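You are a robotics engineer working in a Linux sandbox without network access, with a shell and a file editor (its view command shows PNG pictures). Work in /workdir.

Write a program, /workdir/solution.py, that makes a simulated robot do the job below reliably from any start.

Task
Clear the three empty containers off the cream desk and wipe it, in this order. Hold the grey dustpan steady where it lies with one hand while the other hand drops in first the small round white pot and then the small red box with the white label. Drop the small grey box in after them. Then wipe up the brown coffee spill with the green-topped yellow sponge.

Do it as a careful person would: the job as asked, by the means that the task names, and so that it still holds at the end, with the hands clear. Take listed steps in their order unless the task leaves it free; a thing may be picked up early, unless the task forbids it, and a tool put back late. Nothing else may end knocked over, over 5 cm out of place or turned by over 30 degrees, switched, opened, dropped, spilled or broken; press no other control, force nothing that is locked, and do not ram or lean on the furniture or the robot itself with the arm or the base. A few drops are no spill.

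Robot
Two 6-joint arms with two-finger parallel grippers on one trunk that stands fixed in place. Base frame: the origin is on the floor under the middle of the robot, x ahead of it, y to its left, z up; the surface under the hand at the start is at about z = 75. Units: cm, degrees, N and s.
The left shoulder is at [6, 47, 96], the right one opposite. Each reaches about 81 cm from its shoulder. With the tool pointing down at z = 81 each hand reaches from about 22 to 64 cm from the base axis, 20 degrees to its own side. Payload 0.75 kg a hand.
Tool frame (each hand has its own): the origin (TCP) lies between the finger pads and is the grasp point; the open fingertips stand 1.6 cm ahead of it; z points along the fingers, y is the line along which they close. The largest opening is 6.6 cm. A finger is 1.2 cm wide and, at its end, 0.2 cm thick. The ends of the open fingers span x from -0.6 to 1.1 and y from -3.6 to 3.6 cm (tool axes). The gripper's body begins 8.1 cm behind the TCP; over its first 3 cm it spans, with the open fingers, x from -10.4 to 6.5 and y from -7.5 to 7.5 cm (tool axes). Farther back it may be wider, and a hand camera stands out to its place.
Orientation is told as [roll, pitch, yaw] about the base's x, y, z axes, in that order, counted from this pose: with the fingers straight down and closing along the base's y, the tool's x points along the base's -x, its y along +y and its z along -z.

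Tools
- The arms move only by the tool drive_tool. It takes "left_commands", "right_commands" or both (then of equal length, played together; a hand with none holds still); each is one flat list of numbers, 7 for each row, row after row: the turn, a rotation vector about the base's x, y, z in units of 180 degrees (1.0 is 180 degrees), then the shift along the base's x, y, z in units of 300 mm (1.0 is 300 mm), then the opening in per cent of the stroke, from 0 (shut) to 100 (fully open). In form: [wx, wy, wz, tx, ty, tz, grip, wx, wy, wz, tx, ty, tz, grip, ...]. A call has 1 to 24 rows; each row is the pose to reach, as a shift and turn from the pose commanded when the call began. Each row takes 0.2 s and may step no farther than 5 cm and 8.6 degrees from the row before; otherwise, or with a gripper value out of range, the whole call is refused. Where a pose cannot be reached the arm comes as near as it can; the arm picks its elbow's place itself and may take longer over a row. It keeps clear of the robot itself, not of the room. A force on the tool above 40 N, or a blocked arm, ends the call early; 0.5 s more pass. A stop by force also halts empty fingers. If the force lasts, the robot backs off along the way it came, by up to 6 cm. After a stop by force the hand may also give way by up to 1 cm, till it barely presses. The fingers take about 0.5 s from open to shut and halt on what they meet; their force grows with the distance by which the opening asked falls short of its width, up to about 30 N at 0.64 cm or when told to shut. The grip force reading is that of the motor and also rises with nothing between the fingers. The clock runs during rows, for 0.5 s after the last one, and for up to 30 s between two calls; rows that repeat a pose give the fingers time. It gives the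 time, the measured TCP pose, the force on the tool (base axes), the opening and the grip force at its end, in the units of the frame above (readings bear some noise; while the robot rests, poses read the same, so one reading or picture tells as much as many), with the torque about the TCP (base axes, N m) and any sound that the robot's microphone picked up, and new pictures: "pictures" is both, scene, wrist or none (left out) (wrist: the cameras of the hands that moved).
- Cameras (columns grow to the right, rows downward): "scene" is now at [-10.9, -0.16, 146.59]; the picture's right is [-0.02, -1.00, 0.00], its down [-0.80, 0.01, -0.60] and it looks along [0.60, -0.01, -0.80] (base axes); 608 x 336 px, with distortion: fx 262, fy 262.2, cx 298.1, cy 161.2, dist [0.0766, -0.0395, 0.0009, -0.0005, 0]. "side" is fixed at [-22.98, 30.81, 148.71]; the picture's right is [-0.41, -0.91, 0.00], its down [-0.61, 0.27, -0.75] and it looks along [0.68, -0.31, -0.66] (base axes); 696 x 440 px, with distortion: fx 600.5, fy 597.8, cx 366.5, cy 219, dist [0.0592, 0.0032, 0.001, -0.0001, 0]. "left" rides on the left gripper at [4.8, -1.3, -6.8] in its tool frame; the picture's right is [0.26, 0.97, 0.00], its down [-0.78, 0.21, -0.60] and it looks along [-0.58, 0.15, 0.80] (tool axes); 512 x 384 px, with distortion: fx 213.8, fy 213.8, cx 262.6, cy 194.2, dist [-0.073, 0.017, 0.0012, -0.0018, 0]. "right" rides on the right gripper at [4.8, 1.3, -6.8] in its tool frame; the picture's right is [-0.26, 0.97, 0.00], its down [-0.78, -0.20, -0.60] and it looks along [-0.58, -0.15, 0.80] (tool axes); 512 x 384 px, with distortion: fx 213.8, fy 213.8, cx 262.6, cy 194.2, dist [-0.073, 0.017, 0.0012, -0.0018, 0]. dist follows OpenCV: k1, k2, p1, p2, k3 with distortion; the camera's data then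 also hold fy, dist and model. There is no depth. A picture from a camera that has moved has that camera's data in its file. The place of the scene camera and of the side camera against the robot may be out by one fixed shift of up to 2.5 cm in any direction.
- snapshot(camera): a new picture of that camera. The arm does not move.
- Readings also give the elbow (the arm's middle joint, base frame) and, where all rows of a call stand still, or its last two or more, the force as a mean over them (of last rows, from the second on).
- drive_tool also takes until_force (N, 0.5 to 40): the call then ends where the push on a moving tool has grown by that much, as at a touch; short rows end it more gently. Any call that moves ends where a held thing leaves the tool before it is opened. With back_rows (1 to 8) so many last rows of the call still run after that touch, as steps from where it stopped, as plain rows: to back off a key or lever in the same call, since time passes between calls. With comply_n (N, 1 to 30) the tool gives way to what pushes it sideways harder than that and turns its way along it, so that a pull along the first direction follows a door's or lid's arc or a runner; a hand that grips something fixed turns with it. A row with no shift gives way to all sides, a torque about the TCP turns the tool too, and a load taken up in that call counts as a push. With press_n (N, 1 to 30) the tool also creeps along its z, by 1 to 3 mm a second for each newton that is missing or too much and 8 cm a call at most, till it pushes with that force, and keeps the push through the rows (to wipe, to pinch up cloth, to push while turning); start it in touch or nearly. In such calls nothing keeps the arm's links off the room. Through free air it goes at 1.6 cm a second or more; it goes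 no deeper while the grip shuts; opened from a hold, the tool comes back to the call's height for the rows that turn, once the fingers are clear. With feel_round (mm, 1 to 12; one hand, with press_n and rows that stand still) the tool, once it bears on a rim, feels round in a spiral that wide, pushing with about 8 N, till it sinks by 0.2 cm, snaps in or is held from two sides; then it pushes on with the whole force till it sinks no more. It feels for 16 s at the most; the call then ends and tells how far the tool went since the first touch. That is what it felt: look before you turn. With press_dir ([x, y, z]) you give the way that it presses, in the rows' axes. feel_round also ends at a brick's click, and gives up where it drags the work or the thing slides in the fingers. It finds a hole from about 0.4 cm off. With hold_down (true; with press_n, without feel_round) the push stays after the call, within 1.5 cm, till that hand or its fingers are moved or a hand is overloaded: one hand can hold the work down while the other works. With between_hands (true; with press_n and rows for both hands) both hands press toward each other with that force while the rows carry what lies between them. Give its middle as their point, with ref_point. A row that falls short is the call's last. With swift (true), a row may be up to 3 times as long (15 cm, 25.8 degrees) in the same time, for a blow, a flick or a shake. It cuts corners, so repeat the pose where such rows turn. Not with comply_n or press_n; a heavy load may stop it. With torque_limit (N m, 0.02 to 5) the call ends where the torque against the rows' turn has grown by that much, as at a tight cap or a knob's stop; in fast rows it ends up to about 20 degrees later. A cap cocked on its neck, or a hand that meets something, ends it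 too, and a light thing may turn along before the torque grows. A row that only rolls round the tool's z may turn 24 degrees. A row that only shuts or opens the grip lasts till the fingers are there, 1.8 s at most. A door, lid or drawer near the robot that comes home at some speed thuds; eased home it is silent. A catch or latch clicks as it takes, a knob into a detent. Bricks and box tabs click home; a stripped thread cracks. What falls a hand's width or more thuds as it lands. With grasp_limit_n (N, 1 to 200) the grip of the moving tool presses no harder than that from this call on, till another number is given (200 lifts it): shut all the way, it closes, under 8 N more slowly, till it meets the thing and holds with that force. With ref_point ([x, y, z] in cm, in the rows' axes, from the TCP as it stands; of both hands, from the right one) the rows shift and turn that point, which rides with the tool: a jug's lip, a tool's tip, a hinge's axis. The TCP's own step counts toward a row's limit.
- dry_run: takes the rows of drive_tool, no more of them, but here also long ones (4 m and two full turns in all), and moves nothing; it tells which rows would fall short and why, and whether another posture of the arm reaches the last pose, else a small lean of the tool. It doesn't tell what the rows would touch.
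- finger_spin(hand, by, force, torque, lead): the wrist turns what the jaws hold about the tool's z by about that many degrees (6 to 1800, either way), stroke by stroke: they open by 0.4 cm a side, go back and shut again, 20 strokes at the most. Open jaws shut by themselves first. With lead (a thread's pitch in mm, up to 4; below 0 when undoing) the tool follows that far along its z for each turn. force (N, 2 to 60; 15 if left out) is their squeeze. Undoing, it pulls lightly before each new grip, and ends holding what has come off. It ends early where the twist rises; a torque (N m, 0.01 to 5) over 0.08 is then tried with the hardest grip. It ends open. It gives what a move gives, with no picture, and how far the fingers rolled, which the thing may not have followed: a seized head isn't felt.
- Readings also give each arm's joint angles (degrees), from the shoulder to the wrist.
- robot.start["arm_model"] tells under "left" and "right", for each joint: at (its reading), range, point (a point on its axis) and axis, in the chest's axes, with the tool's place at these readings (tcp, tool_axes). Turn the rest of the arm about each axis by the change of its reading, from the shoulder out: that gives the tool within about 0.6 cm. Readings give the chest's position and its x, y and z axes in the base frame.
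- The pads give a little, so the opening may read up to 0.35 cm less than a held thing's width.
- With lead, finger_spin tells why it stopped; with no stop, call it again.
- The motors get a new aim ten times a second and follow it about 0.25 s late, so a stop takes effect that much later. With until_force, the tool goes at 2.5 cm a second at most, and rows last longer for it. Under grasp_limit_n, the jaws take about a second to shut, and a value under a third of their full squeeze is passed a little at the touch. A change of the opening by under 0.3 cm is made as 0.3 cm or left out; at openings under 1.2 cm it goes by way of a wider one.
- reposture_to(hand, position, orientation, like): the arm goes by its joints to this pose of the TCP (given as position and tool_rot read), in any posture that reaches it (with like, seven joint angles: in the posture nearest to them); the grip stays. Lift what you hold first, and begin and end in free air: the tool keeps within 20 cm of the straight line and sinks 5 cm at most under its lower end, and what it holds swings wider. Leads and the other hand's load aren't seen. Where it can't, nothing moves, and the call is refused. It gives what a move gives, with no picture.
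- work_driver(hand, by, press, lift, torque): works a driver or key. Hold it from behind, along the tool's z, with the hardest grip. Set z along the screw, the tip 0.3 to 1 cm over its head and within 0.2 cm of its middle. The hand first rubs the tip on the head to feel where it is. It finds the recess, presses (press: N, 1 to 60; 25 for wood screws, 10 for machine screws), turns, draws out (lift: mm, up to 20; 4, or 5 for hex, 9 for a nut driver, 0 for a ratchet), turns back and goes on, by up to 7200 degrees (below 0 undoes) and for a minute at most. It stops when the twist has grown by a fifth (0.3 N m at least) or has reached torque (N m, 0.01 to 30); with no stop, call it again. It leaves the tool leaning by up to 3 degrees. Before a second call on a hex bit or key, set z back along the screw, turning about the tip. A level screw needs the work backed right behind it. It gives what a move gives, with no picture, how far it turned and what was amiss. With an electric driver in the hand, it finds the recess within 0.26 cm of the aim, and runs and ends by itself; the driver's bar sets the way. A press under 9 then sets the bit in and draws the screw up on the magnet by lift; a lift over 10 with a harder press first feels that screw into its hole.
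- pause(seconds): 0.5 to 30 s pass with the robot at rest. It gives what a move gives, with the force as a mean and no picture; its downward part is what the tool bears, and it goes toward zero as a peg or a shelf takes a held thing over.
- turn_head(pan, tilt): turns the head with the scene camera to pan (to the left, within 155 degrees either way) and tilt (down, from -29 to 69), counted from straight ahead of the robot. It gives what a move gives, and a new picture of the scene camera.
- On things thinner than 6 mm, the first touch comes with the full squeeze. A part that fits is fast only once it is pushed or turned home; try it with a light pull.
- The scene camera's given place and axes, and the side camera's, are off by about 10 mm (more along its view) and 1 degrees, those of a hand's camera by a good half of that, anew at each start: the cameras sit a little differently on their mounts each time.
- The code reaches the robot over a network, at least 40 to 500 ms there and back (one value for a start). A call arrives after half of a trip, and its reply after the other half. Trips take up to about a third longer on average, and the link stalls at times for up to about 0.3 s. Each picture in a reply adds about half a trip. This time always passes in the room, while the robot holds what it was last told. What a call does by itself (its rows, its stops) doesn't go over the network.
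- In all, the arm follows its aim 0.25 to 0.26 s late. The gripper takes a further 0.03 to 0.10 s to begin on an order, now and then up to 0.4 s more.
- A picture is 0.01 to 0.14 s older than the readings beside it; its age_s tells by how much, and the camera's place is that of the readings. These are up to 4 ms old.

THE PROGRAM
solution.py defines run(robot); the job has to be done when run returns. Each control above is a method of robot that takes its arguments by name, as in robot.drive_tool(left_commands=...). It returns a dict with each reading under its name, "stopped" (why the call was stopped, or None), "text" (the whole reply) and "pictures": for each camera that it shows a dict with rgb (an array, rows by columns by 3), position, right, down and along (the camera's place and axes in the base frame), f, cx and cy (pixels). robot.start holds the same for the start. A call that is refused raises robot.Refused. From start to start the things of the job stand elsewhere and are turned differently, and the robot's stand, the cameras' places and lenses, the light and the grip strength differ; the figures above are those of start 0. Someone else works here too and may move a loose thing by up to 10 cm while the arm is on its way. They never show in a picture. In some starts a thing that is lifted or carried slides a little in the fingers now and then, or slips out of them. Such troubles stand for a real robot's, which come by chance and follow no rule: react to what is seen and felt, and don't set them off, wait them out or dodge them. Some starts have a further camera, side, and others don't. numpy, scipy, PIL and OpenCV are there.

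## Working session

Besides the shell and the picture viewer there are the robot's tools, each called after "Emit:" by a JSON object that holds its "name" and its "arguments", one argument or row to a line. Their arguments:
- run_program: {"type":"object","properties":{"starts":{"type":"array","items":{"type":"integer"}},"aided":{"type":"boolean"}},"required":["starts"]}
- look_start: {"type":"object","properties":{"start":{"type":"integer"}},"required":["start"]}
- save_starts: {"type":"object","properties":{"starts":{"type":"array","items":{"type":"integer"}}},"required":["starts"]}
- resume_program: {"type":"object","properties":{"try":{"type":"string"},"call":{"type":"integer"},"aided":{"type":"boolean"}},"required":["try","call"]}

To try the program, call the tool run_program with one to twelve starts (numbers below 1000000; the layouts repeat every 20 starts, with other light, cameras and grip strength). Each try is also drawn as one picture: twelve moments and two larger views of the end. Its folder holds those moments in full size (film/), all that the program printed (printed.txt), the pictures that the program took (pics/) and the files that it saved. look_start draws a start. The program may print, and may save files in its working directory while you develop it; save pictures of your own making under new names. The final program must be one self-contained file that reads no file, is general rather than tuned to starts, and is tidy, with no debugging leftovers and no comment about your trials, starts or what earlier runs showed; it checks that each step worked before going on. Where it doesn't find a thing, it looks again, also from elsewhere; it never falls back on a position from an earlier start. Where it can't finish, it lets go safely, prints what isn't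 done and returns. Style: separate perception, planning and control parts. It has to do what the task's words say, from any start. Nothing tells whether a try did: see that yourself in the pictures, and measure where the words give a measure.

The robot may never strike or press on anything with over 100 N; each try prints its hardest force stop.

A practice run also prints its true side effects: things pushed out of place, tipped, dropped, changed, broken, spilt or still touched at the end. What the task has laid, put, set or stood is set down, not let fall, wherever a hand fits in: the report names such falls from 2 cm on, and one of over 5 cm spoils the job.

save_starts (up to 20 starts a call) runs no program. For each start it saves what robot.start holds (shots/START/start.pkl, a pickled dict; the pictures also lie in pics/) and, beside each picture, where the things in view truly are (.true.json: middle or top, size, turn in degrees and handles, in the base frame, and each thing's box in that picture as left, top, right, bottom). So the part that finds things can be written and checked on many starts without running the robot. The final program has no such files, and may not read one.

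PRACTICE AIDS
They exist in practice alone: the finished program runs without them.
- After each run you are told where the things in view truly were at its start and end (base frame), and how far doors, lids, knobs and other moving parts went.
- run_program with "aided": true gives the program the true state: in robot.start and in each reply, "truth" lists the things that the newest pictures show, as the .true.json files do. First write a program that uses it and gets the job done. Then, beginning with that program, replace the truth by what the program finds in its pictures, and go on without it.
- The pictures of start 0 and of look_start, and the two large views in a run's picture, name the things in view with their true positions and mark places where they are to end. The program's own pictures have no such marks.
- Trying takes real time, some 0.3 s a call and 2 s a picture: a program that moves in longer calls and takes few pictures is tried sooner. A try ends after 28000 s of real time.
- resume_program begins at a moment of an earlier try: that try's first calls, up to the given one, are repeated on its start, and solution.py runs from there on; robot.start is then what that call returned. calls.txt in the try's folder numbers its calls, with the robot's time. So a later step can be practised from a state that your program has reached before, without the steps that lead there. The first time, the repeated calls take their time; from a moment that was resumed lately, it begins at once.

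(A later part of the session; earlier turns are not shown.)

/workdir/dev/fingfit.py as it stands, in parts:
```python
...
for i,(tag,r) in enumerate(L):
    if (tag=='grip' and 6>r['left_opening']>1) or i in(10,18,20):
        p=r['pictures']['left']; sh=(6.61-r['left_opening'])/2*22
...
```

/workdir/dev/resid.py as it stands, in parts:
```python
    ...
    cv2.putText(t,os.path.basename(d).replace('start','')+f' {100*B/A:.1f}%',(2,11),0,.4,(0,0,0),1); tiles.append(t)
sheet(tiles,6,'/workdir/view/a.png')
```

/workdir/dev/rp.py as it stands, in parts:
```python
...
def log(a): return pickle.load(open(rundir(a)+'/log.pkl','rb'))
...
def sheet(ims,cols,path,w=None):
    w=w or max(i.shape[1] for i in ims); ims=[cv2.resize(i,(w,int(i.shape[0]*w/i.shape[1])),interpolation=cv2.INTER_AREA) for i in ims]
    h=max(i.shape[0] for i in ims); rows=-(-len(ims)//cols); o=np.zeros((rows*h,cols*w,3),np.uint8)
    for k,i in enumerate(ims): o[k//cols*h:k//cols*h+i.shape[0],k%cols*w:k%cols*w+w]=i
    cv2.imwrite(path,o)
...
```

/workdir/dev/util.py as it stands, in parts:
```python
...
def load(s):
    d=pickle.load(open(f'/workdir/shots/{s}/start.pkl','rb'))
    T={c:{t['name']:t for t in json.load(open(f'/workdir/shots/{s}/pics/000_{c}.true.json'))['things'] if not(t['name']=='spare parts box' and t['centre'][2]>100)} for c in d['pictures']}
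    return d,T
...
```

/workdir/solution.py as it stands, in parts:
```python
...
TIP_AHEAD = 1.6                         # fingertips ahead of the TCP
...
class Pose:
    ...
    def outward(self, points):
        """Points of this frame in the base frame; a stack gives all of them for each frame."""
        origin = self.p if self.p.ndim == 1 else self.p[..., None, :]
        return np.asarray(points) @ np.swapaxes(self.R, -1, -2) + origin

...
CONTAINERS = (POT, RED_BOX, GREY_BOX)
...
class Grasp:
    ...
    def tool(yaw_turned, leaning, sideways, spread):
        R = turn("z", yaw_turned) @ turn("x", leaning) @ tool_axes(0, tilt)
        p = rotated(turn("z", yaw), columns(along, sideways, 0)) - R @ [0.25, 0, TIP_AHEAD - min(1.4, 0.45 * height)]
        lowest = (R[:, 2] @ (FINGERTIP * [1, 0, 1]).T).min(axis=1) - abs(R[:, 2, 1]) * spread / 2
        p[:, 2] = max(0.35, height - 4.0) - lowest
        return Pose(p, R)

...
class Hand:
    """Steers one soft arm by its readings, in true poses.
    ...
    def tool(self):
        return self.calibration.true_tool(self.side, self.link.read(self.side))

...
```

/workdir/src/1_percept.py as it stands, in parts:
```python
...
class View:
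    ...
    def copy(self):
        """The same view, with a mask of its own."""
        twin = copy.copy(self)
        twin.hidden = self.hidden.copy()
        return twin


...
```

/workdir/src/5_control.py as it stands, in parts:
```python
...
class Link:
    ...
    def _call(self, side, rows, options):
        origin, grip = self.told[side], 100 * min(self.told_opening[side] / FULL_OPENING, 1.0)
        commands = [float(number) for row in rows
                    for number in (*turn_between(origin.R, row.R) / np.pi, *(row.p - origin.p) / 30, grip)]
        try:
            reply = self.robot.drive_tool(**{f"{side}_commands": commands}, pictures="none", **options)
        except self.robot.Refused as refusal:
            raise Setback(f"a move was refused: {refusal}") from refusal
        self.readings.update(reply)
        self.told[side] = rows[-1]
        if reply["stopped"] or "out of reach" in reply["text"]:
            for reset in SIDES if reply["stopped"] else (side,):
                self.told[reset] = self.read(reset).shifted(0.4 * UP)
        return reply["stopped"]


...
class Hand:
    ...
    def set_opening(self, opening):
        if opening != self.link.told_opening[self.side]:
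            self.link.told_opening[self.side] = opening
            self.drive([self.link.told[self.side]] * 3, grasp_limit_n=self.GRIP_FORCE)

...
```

View /workdir/view/b.png

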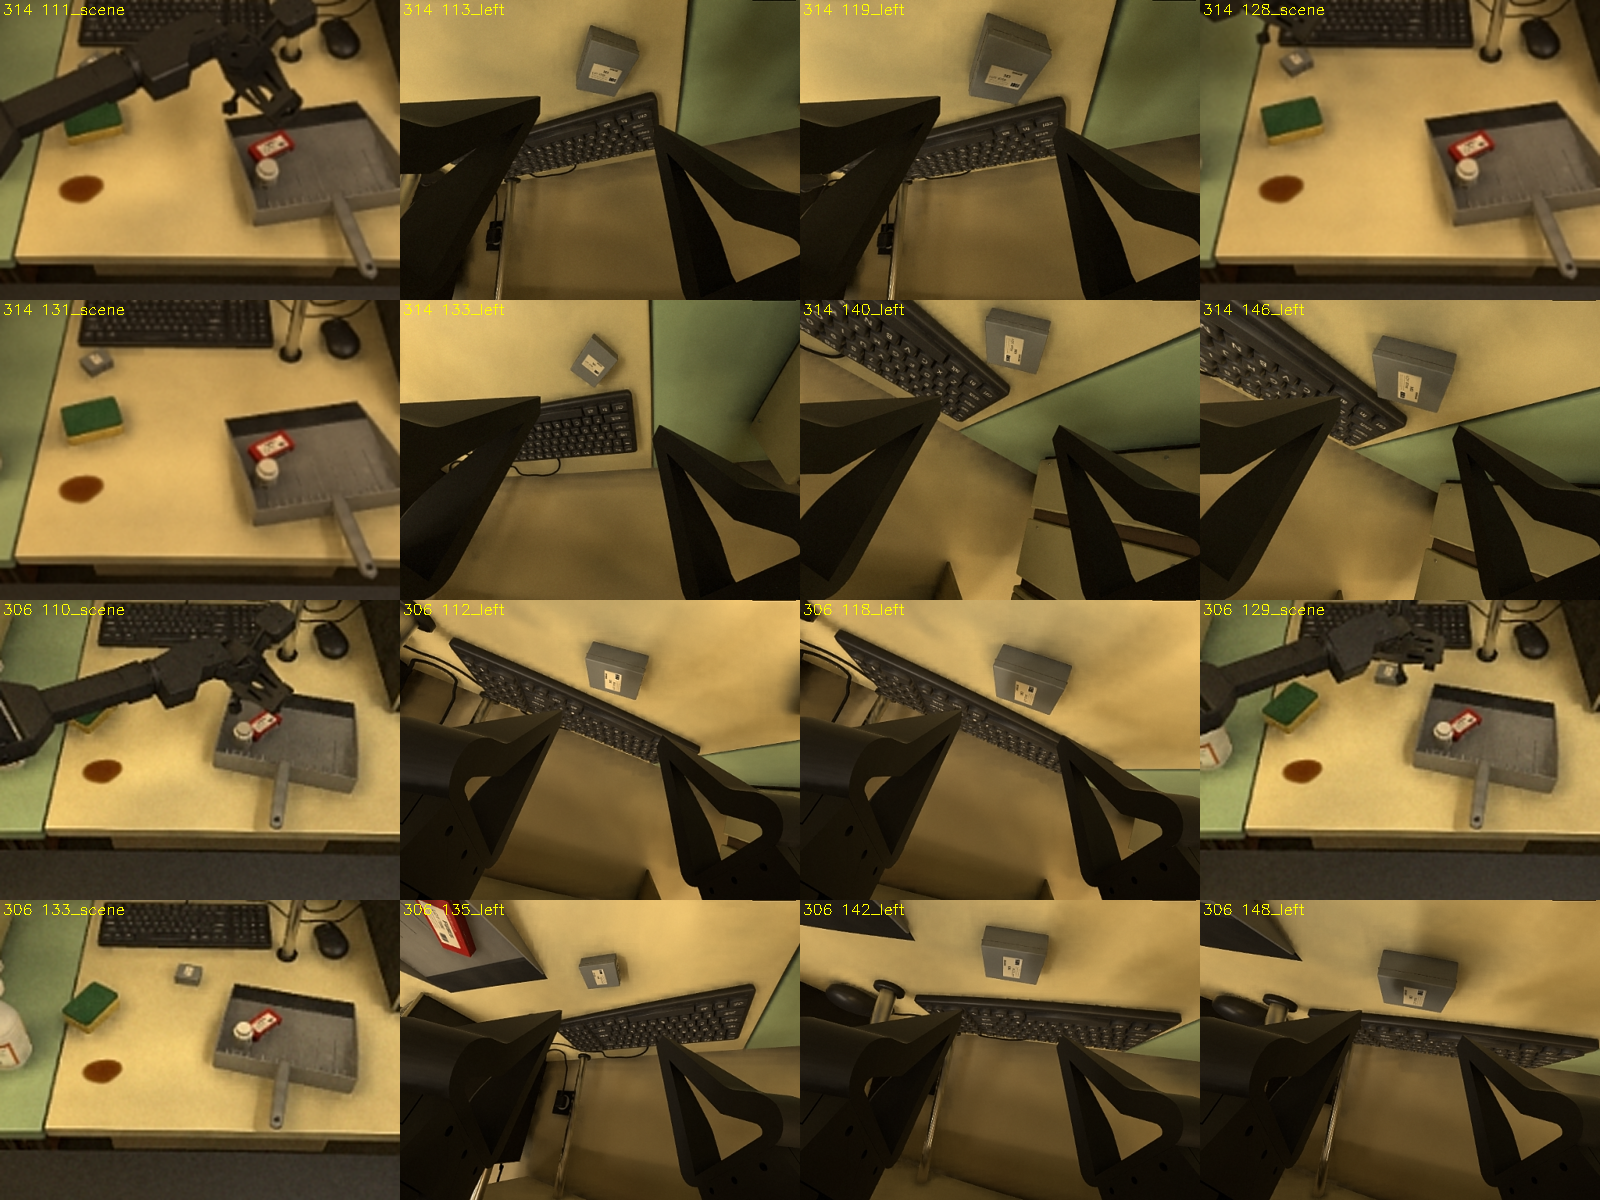

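```bash
cd /workdir && cat dev/tap.py; sed -n 1,129p src/0_head.py | grep -n -E "^[A-Z_, ]+ ?=" ; grep -n "def grasps" -A60 src/4_plan.py | head -130
```

```text
# ---- dev only ----
import pickle as _pk, traceback as _tb, time as _tm
_LOG = []
class _Tap:
    def __init__(s, robot):
        s._r = robot; s.start = robot.start; s.Refused = robot.Refused; _LOG.append(('start', {}, robot.start))
    def __getattr__(s, n):
        def f(**kw):
            try: r = getattr(s._r, n)(**kw)
            except s._r.Refused as e:
                _LOG.append((n, kw, {'refused': str(e)})); raise
            _LOG.append((n, kw, r)); return r
        return f
_real_run = run
def run(robot):
    try: _real_run(_Tap(robot))
    except Exception: print(_tb.format_exc()[-1500:])
    finally:
        _pk.dump(_LOG, open('log.pkl', 'wb')); print('calls', len(_LOG), 'cpu', round(_tm.process_time()))
22:DESK_Z = 75.0
23:UP = np.array([0.0, 0.0, 1.0])
24:FINGERS_DOWN = np.diag([-1.0, 1.0, -1.0])
25:FULL_OPENING = 6.6
26:TIP_AHEAD = 1.6                         # fingertips ahead of the TCP
```

```bash
cd /workdir && sed -n 130,400p src/4_plan.py
```

```text
        x, y, z = np.moveaxis(abs(self.pose.inward(points)) - self.half, -1, 0)
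        level = np.hypot(x.clip(0), y.clip(0)) + np.maximum(x, y).clip(max=0) - self.rounding
        return np.hypot(level.clip(0), z.clip(0)) + np.maximum(level, z).clip(max=0) - self.margin

    def gaps(self, centres, radii):
        """For each of many covers of spheres, the gap to this solid; those far off aren't looked into."""
        middles, spread = centres.mean(axis=0), np.linalg.norm(np.ptp(centres, axis=0), axis=-1)
        near = self.distance(middles) - radii - spread < 6
        return (self.distance(centres[:, near]) - radii[near]).min(axis=1, initial=6.0)


ROBOT_TABLE = Solid.spanning(Pose.flat(0, 0, 0), (-40, 17.5), (-70, 70), (-20, 8.3), 0.0)


def solids_of(name, shape, frame):
    length, width, height = shape.size
    if name == BOTTLE:
        return [Solid.spanning(frame, (0, 0), (0, 0), zs, 1.0, radius)
                for zs, radius in (((0, 12), 3.75), ((12, 18), 2.8), ((18, 24), 4.2))]
    if name == PAN:
        slope = np.degrees(np.arctan2(PAN_WALL_HEIGHT, PAN_LIP - PAN_WALL_KINK))
        taper = frame @ Pose(np.array([PAN_WALL_KINK, 0, PAN_WALL_HEIGHT]), turn("y", slope))
        walls = [Solid.spanning(frame, (PAN_BACK, PAN_BACK + 1.3), (-PAN_HALF_WIDTH, PAN_HALF_WIDTH),
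                                (0, PAN_WALL_HEIGHT), 0.4)]
        for sign in (1, -1):
            ys = (sign * (PAN_HALF_WIDTH - 0.3), sign * PAN_HALF_WIDTH)
            walls += [Solid.spanning(frame, (PAN_BACK, PAN_WALL_KINK), ys, (0, PAN_WALL_HEIGHT), 0.4),
                      Solid.spanning(taper, (0, 16.8), ys, (-5, 0), 0.4)]
        return walls + [Solid.spanning(frame, (-PAN_LIP, PAN_BACK), (-1.1, 1.1), (3.1, 6.3), 0.3)]
    if not shape.period:
        return [Solid.spanning(frame, (0, 0), (0, 0), (0, height), 0.3, width / 2)]
    return [Solid.spanning(frame, (-length / 2, length / 2), (-width / 2, width / 2), (0, height), 0.3)]


def underside(shape):
    """Points round the rim of a shape's bottom."""
    length, width, _ = shape.size
    if not shape.period:
        return rings((width / 2, 0))[::2]
    xs, ys = (np.linspace(-side / 2, side / 2, int(side / 1.8) + 2) for side in (length, width))
    return np.array([(x, y, 0) for x in xs for y in ys if x in xs[[0, -1]] or y in ys[[0, -1]]])


class Space:
    """The free space round one arm."""

    ROUTE_STEP = np.array([2.5, 2.5, 2.5, 5.0, 5.0, 5.0])                   # these are in the arm's coordinates
    DETOUR_LIMITS = np.array([(-18, -25, 0, -30, -15, -8), (5, 25, 25, 30, 15, 8)])

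    def __init__(self, arm, calibration, solids, other_arm=None):
        self.arm, self.calibration, self.solids, self.other_arm = arm, calibration, solids, other_arm

    def slack(self, tools):
        return self.arm.slack(self.calibration.as_read(self.arm.side, tools))

    def cover(self, tools, opening, load=None):
        """The spheres of the arm and of the points (tool frame) that it carries."""
        centres, radii = self.arm.spheres(tools, opening)
        if load is None:
            return centres, radii
        return np.concatenate([centres, tools.outward(load)], axis=1), np.r_[radii, np.full(load.shape[-2], 0.2)]

    def gaps(self, tools, opening, load=None):
        """For each pose, the room (cm) that is left: in reach, over the desk, to each obstacle."""
        read = self.calibration.as_read(self.arm.side, tools)
        guarded, guarded_radii = self.arm.spheres(read, opening, self.arm.GUARDED_FINGER)
        centres, radii = self.cover(tools, opening, load)
        palm = slice(12, len(guarded_radii) - 2 * len(self.arm.GUARDED_FINGER))
        table = np.minimum(ROBOT_TABLE.gaps(centres[:, 12:], radii[12:]),
                           ROBOT_TABLE.gaps(guarded[:, 12:], guarded_radii[12:]))
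        gaps = [self.arm.slack(read), (centres[:, palm, 2] - radii[palm]).min(axis=1) - DESK_Z - 0.7, 2 * table]
        gaps += [solid.gaps(centres, radii) for solid in self.solids]
        if self.other_arm is not None:
            gaps.append(sphere_gaps(centres, radii, *self.other_arm) - ARMS_APART)
        return np.stack(gaps, axis=1)

    def costs(self, paths, opening, load=None):
        """For a stack of paths: how cramped and awkward each is; infinite where it can't be taken."""
        costs = np.full(len(paths), np.inf)
        reached = self.slack(paths[:, -1]) > 0
        if reached.any():
            paths, opening = paths[reached], np.broadcast_to(opening, len(reached))[reached]
            load = load[reached] if np.ndim(load) == 3 else load
            gaps = np.min([self.gaps(paths[:, k], opening, load) for k in range(paths.p.shape[1])], axis=0)
            costs[reached] = crowding(gaps).sum(axis=1) + self.arm.strain(paths[:, -1])
        return costs

    def _way_through(self, corners, opening, load):
        """Closely spaced poses through corners (arm coordinates), and by how much they lack room and spare room.

        The arm may sag. Gaps that are narrow at an end mustn't close, and should widen away from it.
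        """
        legs = [np.linspace(a, b, int(np.ceil(abs((b - a) / self.ROUTE_STEP).max())) + 1)[1:]
                for a, b in zip(corners, corners[1:])]
        tools = self.arm.poses(np.vstack([corners[0], *legs]))
        gaps = np.minimum(*(self.gaps(tools.shifted(z * UP), opening, load) for z in (TRAVEL_RAISE, -TRAVEL_SAG)))
        wanted = np.r_[0.0, 0.0, np.full(gaps.shape[1] - 2, 1.0)]
        needed = np.minimum(wanted, gaps[[0, -1]].min(axis=0) - 0.4).clip(-0.4)
        for end in (0, -1):
            away = np.linalg.norm(tools.p - tools.p[end], axis=1)[:, None]
            wanted = np.minimum(wanted, gaps[end] - 0.3 + 0.15 * away)
        return tools, (needed - gaps).clip(0).sum(), (wanted - gaps).clip(0).sum()

    def route(self, start, goal, opening, load=None):
        """Poses from start to goal, or None. Tries the direct way, then higher ones, then varies the best so far."""
        ends, rng = np.array([self.arm.coordinates(start), self.arm.coordinates(goal)]), np.random.default_rng(0)
        lifts = [np.outer(ends[:, 2].max() + extra - ends[:, 2], [0, 0, 1, 0, 0, 0]) for extra in (0, 3, 6, 10)]
        swerves = rng.uniform(*self.DETOUR_LIMITS, (60, 2, 6)) * np.linspace(0.2, 1, 60)[:, None, None]
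        detours, best, least_lack, narrow = [np.zeros((2, 6)), *lifts, *swerves], None, np.inf, None
        for k in range(500):
            change = np.ptp(self.DETOUR_LIMITS, axis=0) * now_and_then(rng, (2, 6), 0.4, 0.25)
            detour = detours[k] if k < len(detours) else np.clip(best + change, *self.DETOUR_LIMITS)
            tools, lack, lack_to_spare = self._way_through([ends[0], *(ends + detour), ends[1]], opening, load)
            if lack_to_spare == 0:
                return tools
            if lack_to_spare < least_lack:
                best, least_lack = detour, lack_to_spare
                narrow = tools if lack == 0 else narrow
            elif lack == 0 and narrow is None:
                narrow = tools
        return narrow


# ---- Ways to grip ----------------------------------------------------------------------

@dataclass(frozen=True)
class Grasp:
    """A way to grip a thing, or a stack of ways."""
    path: Pose                          # tool poses in the thing's frame: two to look from, then to the grip
    held: Pose                          # the thing in the tool frame, once the fingers have squared it up
    width: np.ndarray                   # the opening then
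    opening: np.ndarray                 # the opening on the way in
    cost: np.ndarray

    @staticmethod
    def entering(tools, squared, width, opening, cost, back=None):
        """Grips reached along a line; by default it runs between the vertical and the fingers' direction."""
        back = unit(UP - tools.R[..., 2]) if back is None else back
        path = Pose.stack([tools.shifted(distance * back) for distance in (*LOOK_DISTANCES, 0.0)])
        return Grasp(path, squared.inverse(), *columns(width, opening, cost).T)

    def __getitem__(self, index):
        return Grasp(*(part[index] for part in vars(self).values()))

    def __len__(self):
        return len(self.cost)


def now_and_then(rng, count, chance, high, low=None):
    """Random numbers, by default on both sides of zero; all but a share of them are zero."""
    return rng.uniform(-high if low is None else low, high, count) * (rng.random(count) < chance)


def container_grasps(shape, rng, count=3000):
    """Grips across a container's sides, with the fingertips just clear of the desk. Half are for tight places."""
    length, width, height = shape.size
    tilt, tight = rng.uniform(-12, 52, count), np.arange(count) % 2
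    skew, lean, along, across = (now_and_then(rng, count, np.maximum(chance, 0.8 * tight) * bool(shape.period), most)
                                 for chance, most in ((0.4, 16), (0.2, 1.0), (0.4, 1.0), (0.15, 1.0)))
    quarter = rng.integers(4, size=count) if length < 5.3 else 2 * rng.integers(2, size=count)
    yaw = 90.0 * quarter if shape.period else rng.uniform(0, 360, count)
    side, extent = np.where(quarter % 2, length, width), np.where(quarter % 2, width, length)
    narrow = (rng.random(count) < 0.3 + 0.3 * tight) & (side < 4.2)
    opening = np.where(narrow, np.minimum(side + FINGER_PLAY, FULL_OPENING), FULL_OPENING)
    along, across = along * (extent / 2 - 1.3).clip(0), across * (opening - 1.0 - side) / 2
    lean *= np.degrees(2 * min(height - 0.8, 1.6) / (opening + side))       # the higher fingertip must still catch

    def tool(yaw_turned, leaning, sideways, spread):
        R = turn("z", yaw_turned) @ turn("x", leaning) @ tool_axes(0, tilt)
        p = rotated(turn("z", yaw), columns(along, sideways, 0)) - R @ [0.25, 0, TIP_AHEAD - min(1.4, 0.45 * height)]
        lowest = (R[:, 2] @ (FINGERTIP * [1, 0, 1]).T).min(axis=1) - abs(R[:, 2, 1]) * spread / 2
        p[:, 2] = max(0.35, height - 4.0) - lowest
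        return Pose(p, R)

    cost = (abs(skew) / 7 + abs(lean) / 5 + 0.7 * abs(along) + 2 * abs(across) + (side - 4.2).clip(0)
            + 1.2 * (opening < FULL_OPENING))
    return Grasp.entering(tool(yaw + skew, lean, across, opening), tool(yaw, 0 * lean, 0, 0), side, opening, cost)


def handle_grasps():
    x, yaw, tilt, lean = np.array(list(itertools.product(
        (-8.5, -11.5, -14.5), (0, 180), (-25, -12, 0, 15, 30, 45), (-40, -25, -12, 0, 12, 25, 40)))).T
    R = turn("z", yaw) @ turn("x", lean) @ tool_axes(0, tilt)
    tools = Pose(columns(x, 0, handle_height(x)) - R @ [0.2, 0, 0], R)
    return Grasp.entering(tools, tools, 2.2, FULL_OPENING, ((x + 11) / 5) ** 2 + (lean / 25) ** 2)


def sponge_grasps(shape, bite=2.6):
    """The sponge is as wide as the open hand, so it is pinched at a corner, which enters the fingers aslant."""
    length, width, _ = shape.size
    quarter, tilt = np.array(list(itertools.product(range(4), (0, 8, 16, 25, 35)))).T
    outward = turn("z", 45 + 90 * quarter)[..., 0]
    tips = np.sign(outward) * [length / 2, width / 2, 0] - bite * outward + 0.7 * UP
    R = tool_axes(heading(-outward), tilt)
    tools = Pose(tips - R @ [0.25, 0, TIP_AHEAD], R)
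    return Grasp.entering(tools, tools, 2 * bite, FULL_OPENING, tilt / 20, unit(UP + 0.6 * outward))


@dataclass(frozen=True)
class Transfer:
    """A way to get a container into the dustpan, or a stack of ways."""
    grasp: Grasp
    spot: Pose                          # the container as it is let go, in the dustpan's frame
    cost: np.ndarray

    def __getitem__(self, index):
        return Transfer(self.grasp[index], self.spot[index], self.cost[index])

    def __len__(self):
        return len(self.cost)

    def release(self, pan):
        return pan @ self.spot @ self.grasp.held.inverse()


@dataclass(frozen=True)
class Plan:
    """Which hand moves the next container and how; and how the other hand holds the dustpan."""
    picker: str
    transfer: Transfer
    hold: Grasp = None                  # None: the other hand stays as it is
    hold_late: bool = False             # there's room for the hold only once the container is lifted
    cost: float = 0.0


class Planner:
    """Chooses where to look from, how to grip, and where to let go."""

    def __init__(self, arms, calibration, world):
        self.arms, self.calibration, self.world = arms, calibration, world
        self.rng = np.random.default_rng(0)

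    def space(self, side, other_tool=None, without=()):
        """The room for an arm, the other arm's tool being at a pose, with some things left out."""
        world, solids = self.world, []
        if world.corner is not None:
            solids += [Solid.spanning(Pose.flat(*world.corner, 0), *spans, 1.5) for spans in FURNITURE.values()]
            if BOTTLE not in world.things:
                solids.append(Solid.spanning(Pose.flat(*world.corner, 0), *zip(*BOTTLE_AREA), (0, 24), 0.0))
        for name, thing in world.things.items():
            if name not in without:
                solids += solids_of(name, thing.shape, thing.pose)
            elif name == PAN:
                solids += solids_of(name, thing.shape, thing.pose)[:-1]
        other = None if other_tool is None else self.arms[OTHER[side]].spheres(other_tool, 4.0)
        return Space(self.arms[side], self.calibration, solids, other)

    def parking(self, side):
        """High up and drawn in, out of the head camera's way."""
        return self.arms[side].poses((19, -50, 113, 0, 0, 0) if side == "left" else (22, 32, 112, 0, 0, 0))

    @staticmethod
    def viewpoint(space, point, distance, twist=0.0):
        """A tool pose whose camera has a point in clear view, about `distance` ahead of the TCP."""
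        yaw, tilt, angle, farther = np.array(list(itertools.product(
            range(-60, 61, 15), (-12, 0, 15, 30, 45), (12, 20, 32), (0, 3, 6)))).T
        R = tool_axes(heading(point - space.arm.shoulder) + yaw, tilt)
        rays = rotated(turn("y", -angle), columns(0, 0, distance + farther + 7))
        tools = Pose(point - rotated(R, space.arm.camera[0, :3] + rays), R)
        costs = space.costs(Pose.stack([tools.shifted(-(TRAVEL_SAG + 2) * UP), tools]), FULL_OPENING)
        costs += ((yaw - twist) / 20) ** 2 + ((angle - 12) / 12) ** 2 + farther / 3
        return tools[costs.argmin()] if np.isfinite(costs.min()) else None

    @staticmethod
    def rated(space, thing, grasps, lift=CARRY_LIFT):
        """The possible ones among some grasps, with their full cost, the best first."""
        paths = thing.pose @ grasps.path
        stops = [paths[:, -1].shifted(lift * UP), *(paths[:, k] for k in range(paths.p.shape[1]))]
        costs = grasps.cost + space.costs(Pose.stack(stops), grasps.opening)
        return replace(grasps, cost=costs)[np.argsort(costs)[:np.isfinite(costs).sum()]]
```

```bash
cd /workdir && cat > dev/peek.py <<'E'


# ---- dev only: picture after each grip ----
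_grip = Hand.grip
def _peek(self, load):
    _grip(self, load)
    if load.name in CONTAINERS:
        r = self.link.robot.snapshot(camera=self.side)
        t = self.tool
        tips = t.outward(np.array([[0.25, s * self.opening / 2, TIP_AHEAD] for s in (-1, 1)]))
        print('grip', load.name, 'op', self.opening, 'g', self.link.readings[self.side + '_grip_force'], 'tcp', t.p.round(2),
              'tilt', round(float(np.degrees(np.arccos(-t.R[2, 2])))), 'tips', tips.round(2).tolist(), 'width', load.grasp.width)
Hand.grip = _peek
_chk = Hand.check_grip
def _c(self):
    if self.load is not None and not self.holds: print('lost at', self.tool.p.round(1), 'op', self.opening)
    _chk(self)
Hand.check_grip = _c
E
cat src/*.py dev/peek.py dev/tap.py > solution.py; python -m py_compile solution.py
```

```text
(no output)
```

Emit:
{"name": "run_program", "arguments": {
  "starts": [314,306],
  "aided": true
}}

```text
start 314: the program ran to its end; ended at 236 s after 153 calls; force stops 0; side effects: none; picture: runs/031_start314/film.png
truly, at the start (base frame, cm): dustpan middle [37.0, -21.0, 78.2], turned 9.0 degrees; tablet pot middle [48.2, 5.8, 77.5], turned -146.0 degrees; spare parts box middle [36.8, 0.2, 75.9], turned -84.0 degrees; washer box middle [63.3, 17.7, 76.0], turned 50.0 degrees; sponge middle [49.6, 16.5, 76.6]; alcohol spray bottle trigger middle [39.7, 30.5, 94.5], turned to -0.0 degrees (shut 0.0, open 20.0); alcohol spray bottle middle [40.2, 33.5, 87.0], turned 80.0 degrees; short stack detector power switch middle [35.0, 44.0, 91.8], turned to -7.0 degrees (shut -7.0, open 7.0); short stack detector zero key middle [35.3, 48.0, 93.6], slid to -0.0 (shut 0.0, open 0.3); short stack detector lamp key middle [35.3,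 48.0, 91.4], slid to -0.0 (shut 0.0, open 0.3); printer power switch middle [66.1, -0.5, 119.8], turned to 7.0 degrees (shut -7.0, open 7.0); short stack pump power switch middle [35.0, 44.0, 78.2], turned to -7.0 degrees (shut -7.0, open 7.0); short stack pump test key middle [35.3, 48.0, 80.0], slid to -0.0 (shut 0.0, open 0.3); short stack pump run key middle [35.3, 48.0, 77.8], slid to -0.0 (shut 0.0, open 0.3); desk drawer middle [45.3, -4.5, 61.0], slid to 0.0 (shut 0.0, open 30.0)
truly, at the end (base frame, cm): dustpan middle [36.7, -20.6, 78.2], turned 12.0 degrees; tablet pot middle [36.9, -12.2, 77.9], turned -154.0 degrees; spare parts box middle [45.3, -12.3, 76.3], turned -72.0 degrees; washer box middle [41.5, -17.4, 76.4], turned 31.0 degrees; sponge middle [50.1, 16.2, 76.6]; degasser power switch middle [35.0, 44.9, 104.9], turned to -7.0 degrees (shut -7.0, open 7.0); alcohol spray bottle trigger middle [39.7, 30.5, 94.5], turned to -0.0 degrees (shut 0.0, open 20.0); short stack detector power switch middle [35.0, 44.0, 91.8], turned to -7.0 degrees (shut -7.0, open 7.0); short stack detector zero key middle [35.3, 48.0, 93.6], slid to -0.0 (shut 0.0, open 0.3); short stack detector lamp key middle [35.3, 48.0, 91.4], slid to -0.0 (shut 0.0, open 0.3); alcohol spray bottle middle [40.2, 33.5, 87.0], turned 80.0 degrees; computer power key middle [50.9, -49.5, 85.0], slid to -0.0 (shut 0.0, open 0.3); short stack detector door middle [36.0, 63.3, 95.1], turned to 0.0 degrees (shut 0.0, open 115.0); short stack pump test key middle [35.3, 48.0, 80.0], slid to -0.0 (shut 0.0, open 0.3); short stack pump power switch middle [35.0, 44.0, 78.2], turned to -7.0 degrees (shut -7.0, open 7.0)
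truly, parts that move: alcohol spray bottle trigger turns from 0 (shut) to 20 (open) degrees: -0 at the start, -0 to -0 on the way, -0 at the end; short stack detector power switch turns from -7 (shut) to 7 (open) degrees: -7 at the start, -7 to -7 on the way, -7 at the end; short stack detector zero key slides from 0 (shut) to 3 (open) mm: -0 at the start, -0 to -0 on the way, -0 at the end; short stack detector lamp key slides from 0 (shut) to 3 (open) mm: -0 at the start, -0 to -0 on the way, -0 at the end; printer power switch turns from -7 (shut) to 7 (open) degrees: 7 at the start, 7 to 7 on the way, 7 at the end; short stack pump power switch turns from -7 (shut) to 7 (open) degrees: -7 at the start, -7 to -7 on the way, -7 at the end; short stack pump test key slides from 0 (shut) to 3 (open) mm: -0 at the start, -0 to -0 on the way, -0 at the end; short stack pump run key slides from 0 (shut) to 3 (open) mm: -0 at the start, -0 to -0 on the way, -0 at the end
grip white pot op 3.22 g 9.8 tcp [48.02  4.83 77.47] tilt 37 tips [[46.67, 3.67, 76.03], [49.78, 4.5, 76.05]] width 3.4
grip red box op 3.41 g 9.8 tcp [36.64 -0.21 76.98] tilt 29 tips [[34.99, -0.87, 75.45], [38.39, -0.64, 75.46]] width 3.5
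grip grey box op 4.09 g 9.5 tcp [62.93 17.87 77.71] tilt 23 tips [[62.04, 16.37, 75.77], [64.69, 19.39, 76.53]] width 4.0
Done.
calls 154 cpu 30

start 306: the program ran to its end; ended at 274 s after 180 calls; force stops 0; side effects: none; picture: runs/031_start306/film.png
truly, at the start (base frame, cm): dustpan middle [39.7, -15.9, 78.2], turned -12.0 degrees; tablet pot middle [42.5, 8.6, 77.5], turned -20.0 degrees; spare parts box middle [33.7, 5.5, 75.9], turned 23.0 degrees; washer box middle [61.7, 4.3, 76.0], turned -164.0 degrees; sponge middle [50.6, 20.5, 76.6]; alcohol spray bottle trigger middle [39.7, 30.5, 94.5], turned to -0.0 degrees (shut 0.0, open 20.0); alcohol spray bottle middle [40.2, 33.5, 87.0], turned 80.0 degrees; degasser power switch middle [35.0, 44.9, 104.9], turned to -7.0 degrees (shut -7.0, open 7.0); short stack detector power switch middle [35.0, 44.0, 91.8], turned to -7.0 degrees (shut -7.0, open 7.0); short stack detector zero key middle [35.3, 48.0, 93.6], slid to -0.0 (shut 0.0, open 0.3); short stack detector lamp key middle [35.3, 48.0, 91.4], slid to -0.0 (shut 0.0, open 0.3); short stack pump power switch middle [35.0, 44.0, 78.2], turned to -7.0 degrees (shut -7.0, open 7.0); short stack pump test key middle [35.3, 48.0, 80.0], slid to -0.0 (shut 0.0, open 0.3); short stack pump run key middle [35.3, 48.0, 77.8], slid to -0.0 (shut 0.0, open 0.3); printer power switch middle [66.1, -0.5, 119.8], turned to 7.0 degrees (shut -7.0, open 7.0); spare leak tray middle [59.1, 53.0, 110.9], turned -129.0 degrees
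truly, at the end (base frame, cm): dustpan middle [39.8, -15.6, 78.2], turned -12.0 degrees; tablet pot middle [47.6, -8.6, 77.9], turned -100.0 degrees; spare parts box middle [40.8, -10.6, 76.2], turned -80.0 degrees; washer box middle [41.1, -17.8, 76.4], turned -158.0 degrees; sponge middle [51.5, 20.4, 76.6]; degasser power switch middle [35.0, 44.9, 104.9], turned to -7.0 degrees (shut -7.0, open 7.0); alcohol spray bottle trigger middle [39.7, 30.5, 94.5], turned to -0.0 degrees (shut 0.0, open 20.0); short stack detector power switch middle [35.0, 44.0, 91.8], turned to -7.0 degrees (shut -7.0, open 7.0); alcohol spray bottle middle [40.2, 33.5, 87.0], turned 80.0 degrees; short stack detector door middle [36.0, 63.3, 95.1], turned to 0.0 degrees (shut 0.0, open 115.0); short stack pump power switch middle [35.0, 44.0, 78.2], turned to -7.0 degrees (shut -7.0, open 7.0)
truly, parts that move: alcohol spray bottle trigger turns from 0 (shut) to 20 (open) degrees: -0 at the start, -0 to -0 on the way, -0 at the end; degasser power switch turns from -7 (shut) to 7 (open) degrees: -7 at the start, -7 to -7 on the way, -7 at the end; short stack detector power switch turns from -7 (shut) to 7 (open) degrees: -7 at the start, -7 to -7 on the way, -7 at the end; short stack detector zero key slides from 0 (shut) to 3 (open) mm: -0 at the start, -0 to -0 on the way, -0 at the end; short stack detector lamp key slides from 0 (shut) to 3 (open) mm: -0 at the start, -0 to -0 on the way, -0 at the end; short stack pump power switch turns from -7 (shut) to 7 (open) degrees: -7 at the start, -7 to -7 on the way, -7 at the end; short stack pump test key slides from 0 (shut) to 3 (open) mm: -0 at the start, -0 to -0 on the way, -0 at the end; short stack pump run key slides from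 0 (shut) to 3 (open) mm: -0 at the start, -0 to -0 on the way, -0 at the end
grip white pot op 3.27 g 9.2 tcp [43.4   8.05 78.21] tilt 36 tips [[44.35, 6.52, 76.78], [43.91, 9.76, 76.76]] width 3.4
grip red box op 3.42 g 10.0 tcp [34.41  5.25 77.2 ] tilt 17 tips [[35.23, 3.74, 75.59], [34.0, 6.93, 75.6]] width 3.5
grip grey box op 4.14 g 9.5 tcp [61.4   4.65 77.45] tilt 39 tips [[60.21, 3.05, 75.74], [63.76, 5.07, 76.37]] width 4.0
lost at [61.3  4.8 85.4] op 1.63
Setback: the grey box is not held.
grip grey box op 4.1 g 10.0 tcp [61.1   4.99 77.52] tilt 38 tips [[59.96, 3.45, 75.75], [63.44, 5.49, 76.47]] width 4.0
Done.
calls 181 cpu 35
```

```bash
cd /workdir && export OMP_NUM_THREADS=1 OPENBLAS_NUM_THREADS=1 && python - <<'E'
import sys; sys.path.insert(0,'dev')
from rp import *
T=[]
for a in ('31.314','31.306'):
    L=log(a)
    for i,(n,kw,r) in enumerate(L):
        if n=='snapshot' and L[i-1][0]=='drive_tool' and 'grasp_limit_n' in L[i-1][1] and kw['camera']=='left' and r['left_opening']<4.5:
            im=r['pictures']['left']['rgb'][...,::-1].copy()
            im=np.clip(255*(im/255.)**0.6,0,255).astype(np.uint8)
            cv2.putText(im,f'{a} {i}',(2,14),0,.5,(0,255,255),1); T.append(im)
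            print(a,i,[ (t['name'],t.get('middle')) for t in r['truth'] if 'washer' in t['name']] if isinstance(r['truth'],list) else r['truth'].keys())
sheet(T,4,'view/a.png',450)
E
cat dev/rp.py | head -60
```

```text
"""replay a run's log offline with the current (or the run's own) source"""
import sys,pickle,glob,time,os; sys.path.insert(0,'/workdir/dev')
import numpy as np, cv2
def source(run=None):
    if run: 
        s=open(run+'/solution.py').read(); return s.split('# ---- dev only ----')[0]
    return ''.join(open(f).read() for f in sorted(glob.glob('/workdir/src/*.py')))
def module(run=None):
    import types; m=types.ModuleType('sol'); sys.modules['sol']=m; src=source(run)
    open('/tmp/sol_%d.py'%os.getpid(),'w').write(src); exec(compile(src,'/tmp/sol_%d.py'%os.getpid(),'exec'),m.__dict__); return m
class End(BaseException): pass
class Fake:
    class Refused(Exception): pass
    def __init__(s,L,strict=False): s.L=L; s.start=L[0][2]; s.i=0; s.strict=strict; s.truth={}; s.note(s.start); s.warned=False
    def note(s,r):
        for t in r.get('truth',[]):
            if t['centre'][2]<108 or t['name']!='spare parts box': s.truth[t['name']]=t
    def __getattr__(s,n):
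        def f(**kw):
            s.i+=1
            if s.i>=len(s.L): raise End('log ends')
            m,k,r=s.L[s.i]
            if m!=n or set(k)!=set(kw) or k.get('camera')!=kw.get('camera'): raise End(f'diverged at {s.i}: {m} {list(k)} vs {n} {list(kw)}')
            if 'refused' in r: raise s.Refused(r['refused'])
            s.note(r); return r
        return f
def rundir(a):
    n,_,s=str(a).partition('.'); return glob.glob(f'/workdir/runs/{int(n):03d}_start{s or "*"}')[0]
def log(a): return pickle.load(open(rundir(a)+'/log.pkl','rb'))
NM={'white pot':'tablet pot','red box':'spare parts box','grey box':'washer box','sponge':'sponge','dustpan':'dustpan','spray bottle':'alcohol spray bottle'}
def tpose(S,t):
    if 'size' in t:
        p=S.Pose.flat(*t['centre'][:2],t['yaw']+(90 if t['name']=='washer box' else 0))
        if t['name']=='dustpan': pass
        return p
    c=np.array(t['corners'])[:,:2]; e=max([c[1]-c[0],c[2]-c[1]],key=np.linalg.norm)
    return S.Pose.flat(*t['centre'][:2],S.heading(e))
def draw(S,im,view,shape,pose,f=1,col=(255,0,255)):
    try:
        for u in (S.outline(view,shape.parts,pose).pixels if hasattr(S,"Outline") else S.outline(view,shape,pose)[1]):
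            if abs(u).max()<3000: cv2.circle(im,(int((u[0]+.5)*f),int((u[1]+.5)*f)),1,col,-1)
    except Exception as e: pass
def sheet(ims,cols,path,w=None):
    w=w or max(i.shape[1] for i in ims); ims=[cv2.resize(i,(w,int(i.shape[0]*w/i.shape[1])),interpolation=cv2.INTER_AREA) for i in ims]
    h=max(i.shape[0] for i in ims); rows=-(-len(ims)//cols); o=np.zeros((rows*h,cols*w,3),np.uint8)
    for k,i in enumerate(ims): o[k//cols*h:k//cols*h+i.shape[0],k%cols*w:k%cols*w+w]=i
    cv2.imwrite(path,o)
def instrument(S,fake,verbose=True):
    """keeps views with pictures; prints estimates against truth"""
    VIEWS=[]; oi=S.View.__init__
    def init(s,pic,*a,**k):
        oi(s,pic,*a,**k); s.bgr=pic['rgb'][:,:,::-1].copy(); s.call=fake.i; VIEWS.append(s); s.marks=[]
    S.View.__init__=init
    def err(n,pose):
        t=fake.truth.get(NM[n])
        if t is None: return f'{n[:5]} {pose.p[0]:.1f},{pose.p[1]:.1f},{pose.p[2]-75:.1f},{pose.yaw:.0f}'
        q=tpose(S,t); e=pose.p-q.p; per=S.SHAPES[n][0].period
        return f'{n[:5]} e{e[0]:+.1f},{e[1]:+.1f},{e[2]:+.1f},{S.wrap(pose.yaw-q.yaw,per) if per else 0:+.0f}'
    os_=S.Calibration._solve
    def solve(s,sg):Traceback (most recent call last):
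  File "<stdin>", line 7, in <module>
KeyError: 'left_opening'
```

View /workdir/view/a.png

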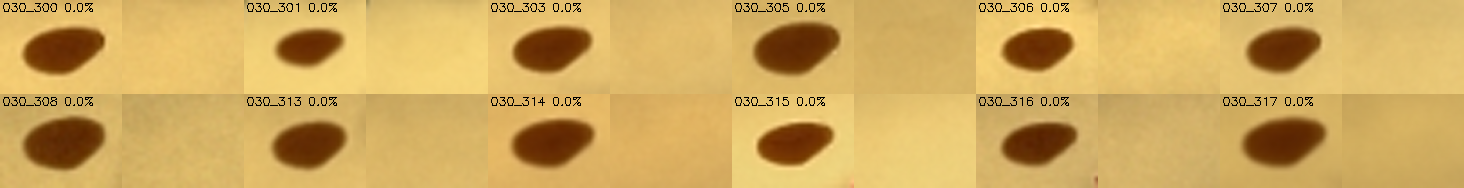

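```bash
cd /workdir && export OMP_NUM_THREADS=1 OPENBLAS_NUM_THREADS=1 && python - <<'E'
import sys; sys.path.insert(0,'dev')
from rp import *
T=[]
for a in ('31.314','31.306'):
    L=log(a)
    for i,(n,kw,r) in enumerate(L):
        if n=='snapshot' and L[i-1][0]=='drive_tool' and 'grasp_limit_n' in L[i-1][1] and kw['camera']=='left' and L[i-1][2]['left_opening']<4.5:
            im=r['pictures']['left']['rgb'][...,::-1].copy()
            im=np.clip(255*(im/255.)**0.6,0,255).astype(np.uint8)
            cv2.putText(im,f'{a} {i}',(2,14),0,.5,(0,255,255),1); T.append(im)
            print(a,i,[t for t in r['truth'] if 'washer' in t['name']])
sheet(T,4,'view/a.png',450)
E
```

```text
31.314 53 [{'name': 'washer box', 'centre': [63.3, 17.7, 76.0], 'size': [4.0, 5.0, 2.0], 'yaw': 50.0, 'tilt': 0, 'foot_top_z': [75.0, 77.0]}]
31.314 78 [{'name': 'washer box', 'centre': [63.3, 17.7, 76.0], 'size': [4.0, 5.0, 2.0], 'yaw': 50.0, 'tilt': 0, 'foot_top_z': [75.0, 77.0]}]
31.314 108 [{'name': 'washer box', 'centre': [63.4, 17.8, 76.0], 'size': [4.0, 5.0, 2.0], 'yaw': 50.0, 'tilt': 0, 'foot_top_z': [75.0, 77.0]}]
31.306 53 [{'name': 'washer box', 'centre': [61.7, 4.3, 76.0], 'size': [4.0, 5.0, 2.0], 'yaw': -164.0, 'tilt': 0, 'foot_top_z': [75.0, 77.0]}]
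31.306 78 [{'name': 'washer box', 'centre': [61.7, 4.3, 76.0], 'size': [4.0, 5.0, 2.0], 'yaw': -164.0, 'tilt': 0, 'foot_top_z': [75.0, 77.0]}]
31.306 107 [{'name': 'washer box', 'centre': [61.7, 4.4, 76.0], 'size': [4.0, 5.0, 2.0], 'yaw': -156.0, 'tilt': 0, 'foot_top_z': [75.0, 77.0]}]
31.306 133 [{'name': 'washer box', 'centre': [61.6, 4.6, 76.0], 'size': [4.0, 5.0, 2.0], 'yaw': -150.0, 'tilt': 0, 'foot_top_z': [75.0, 77.1]}]
```

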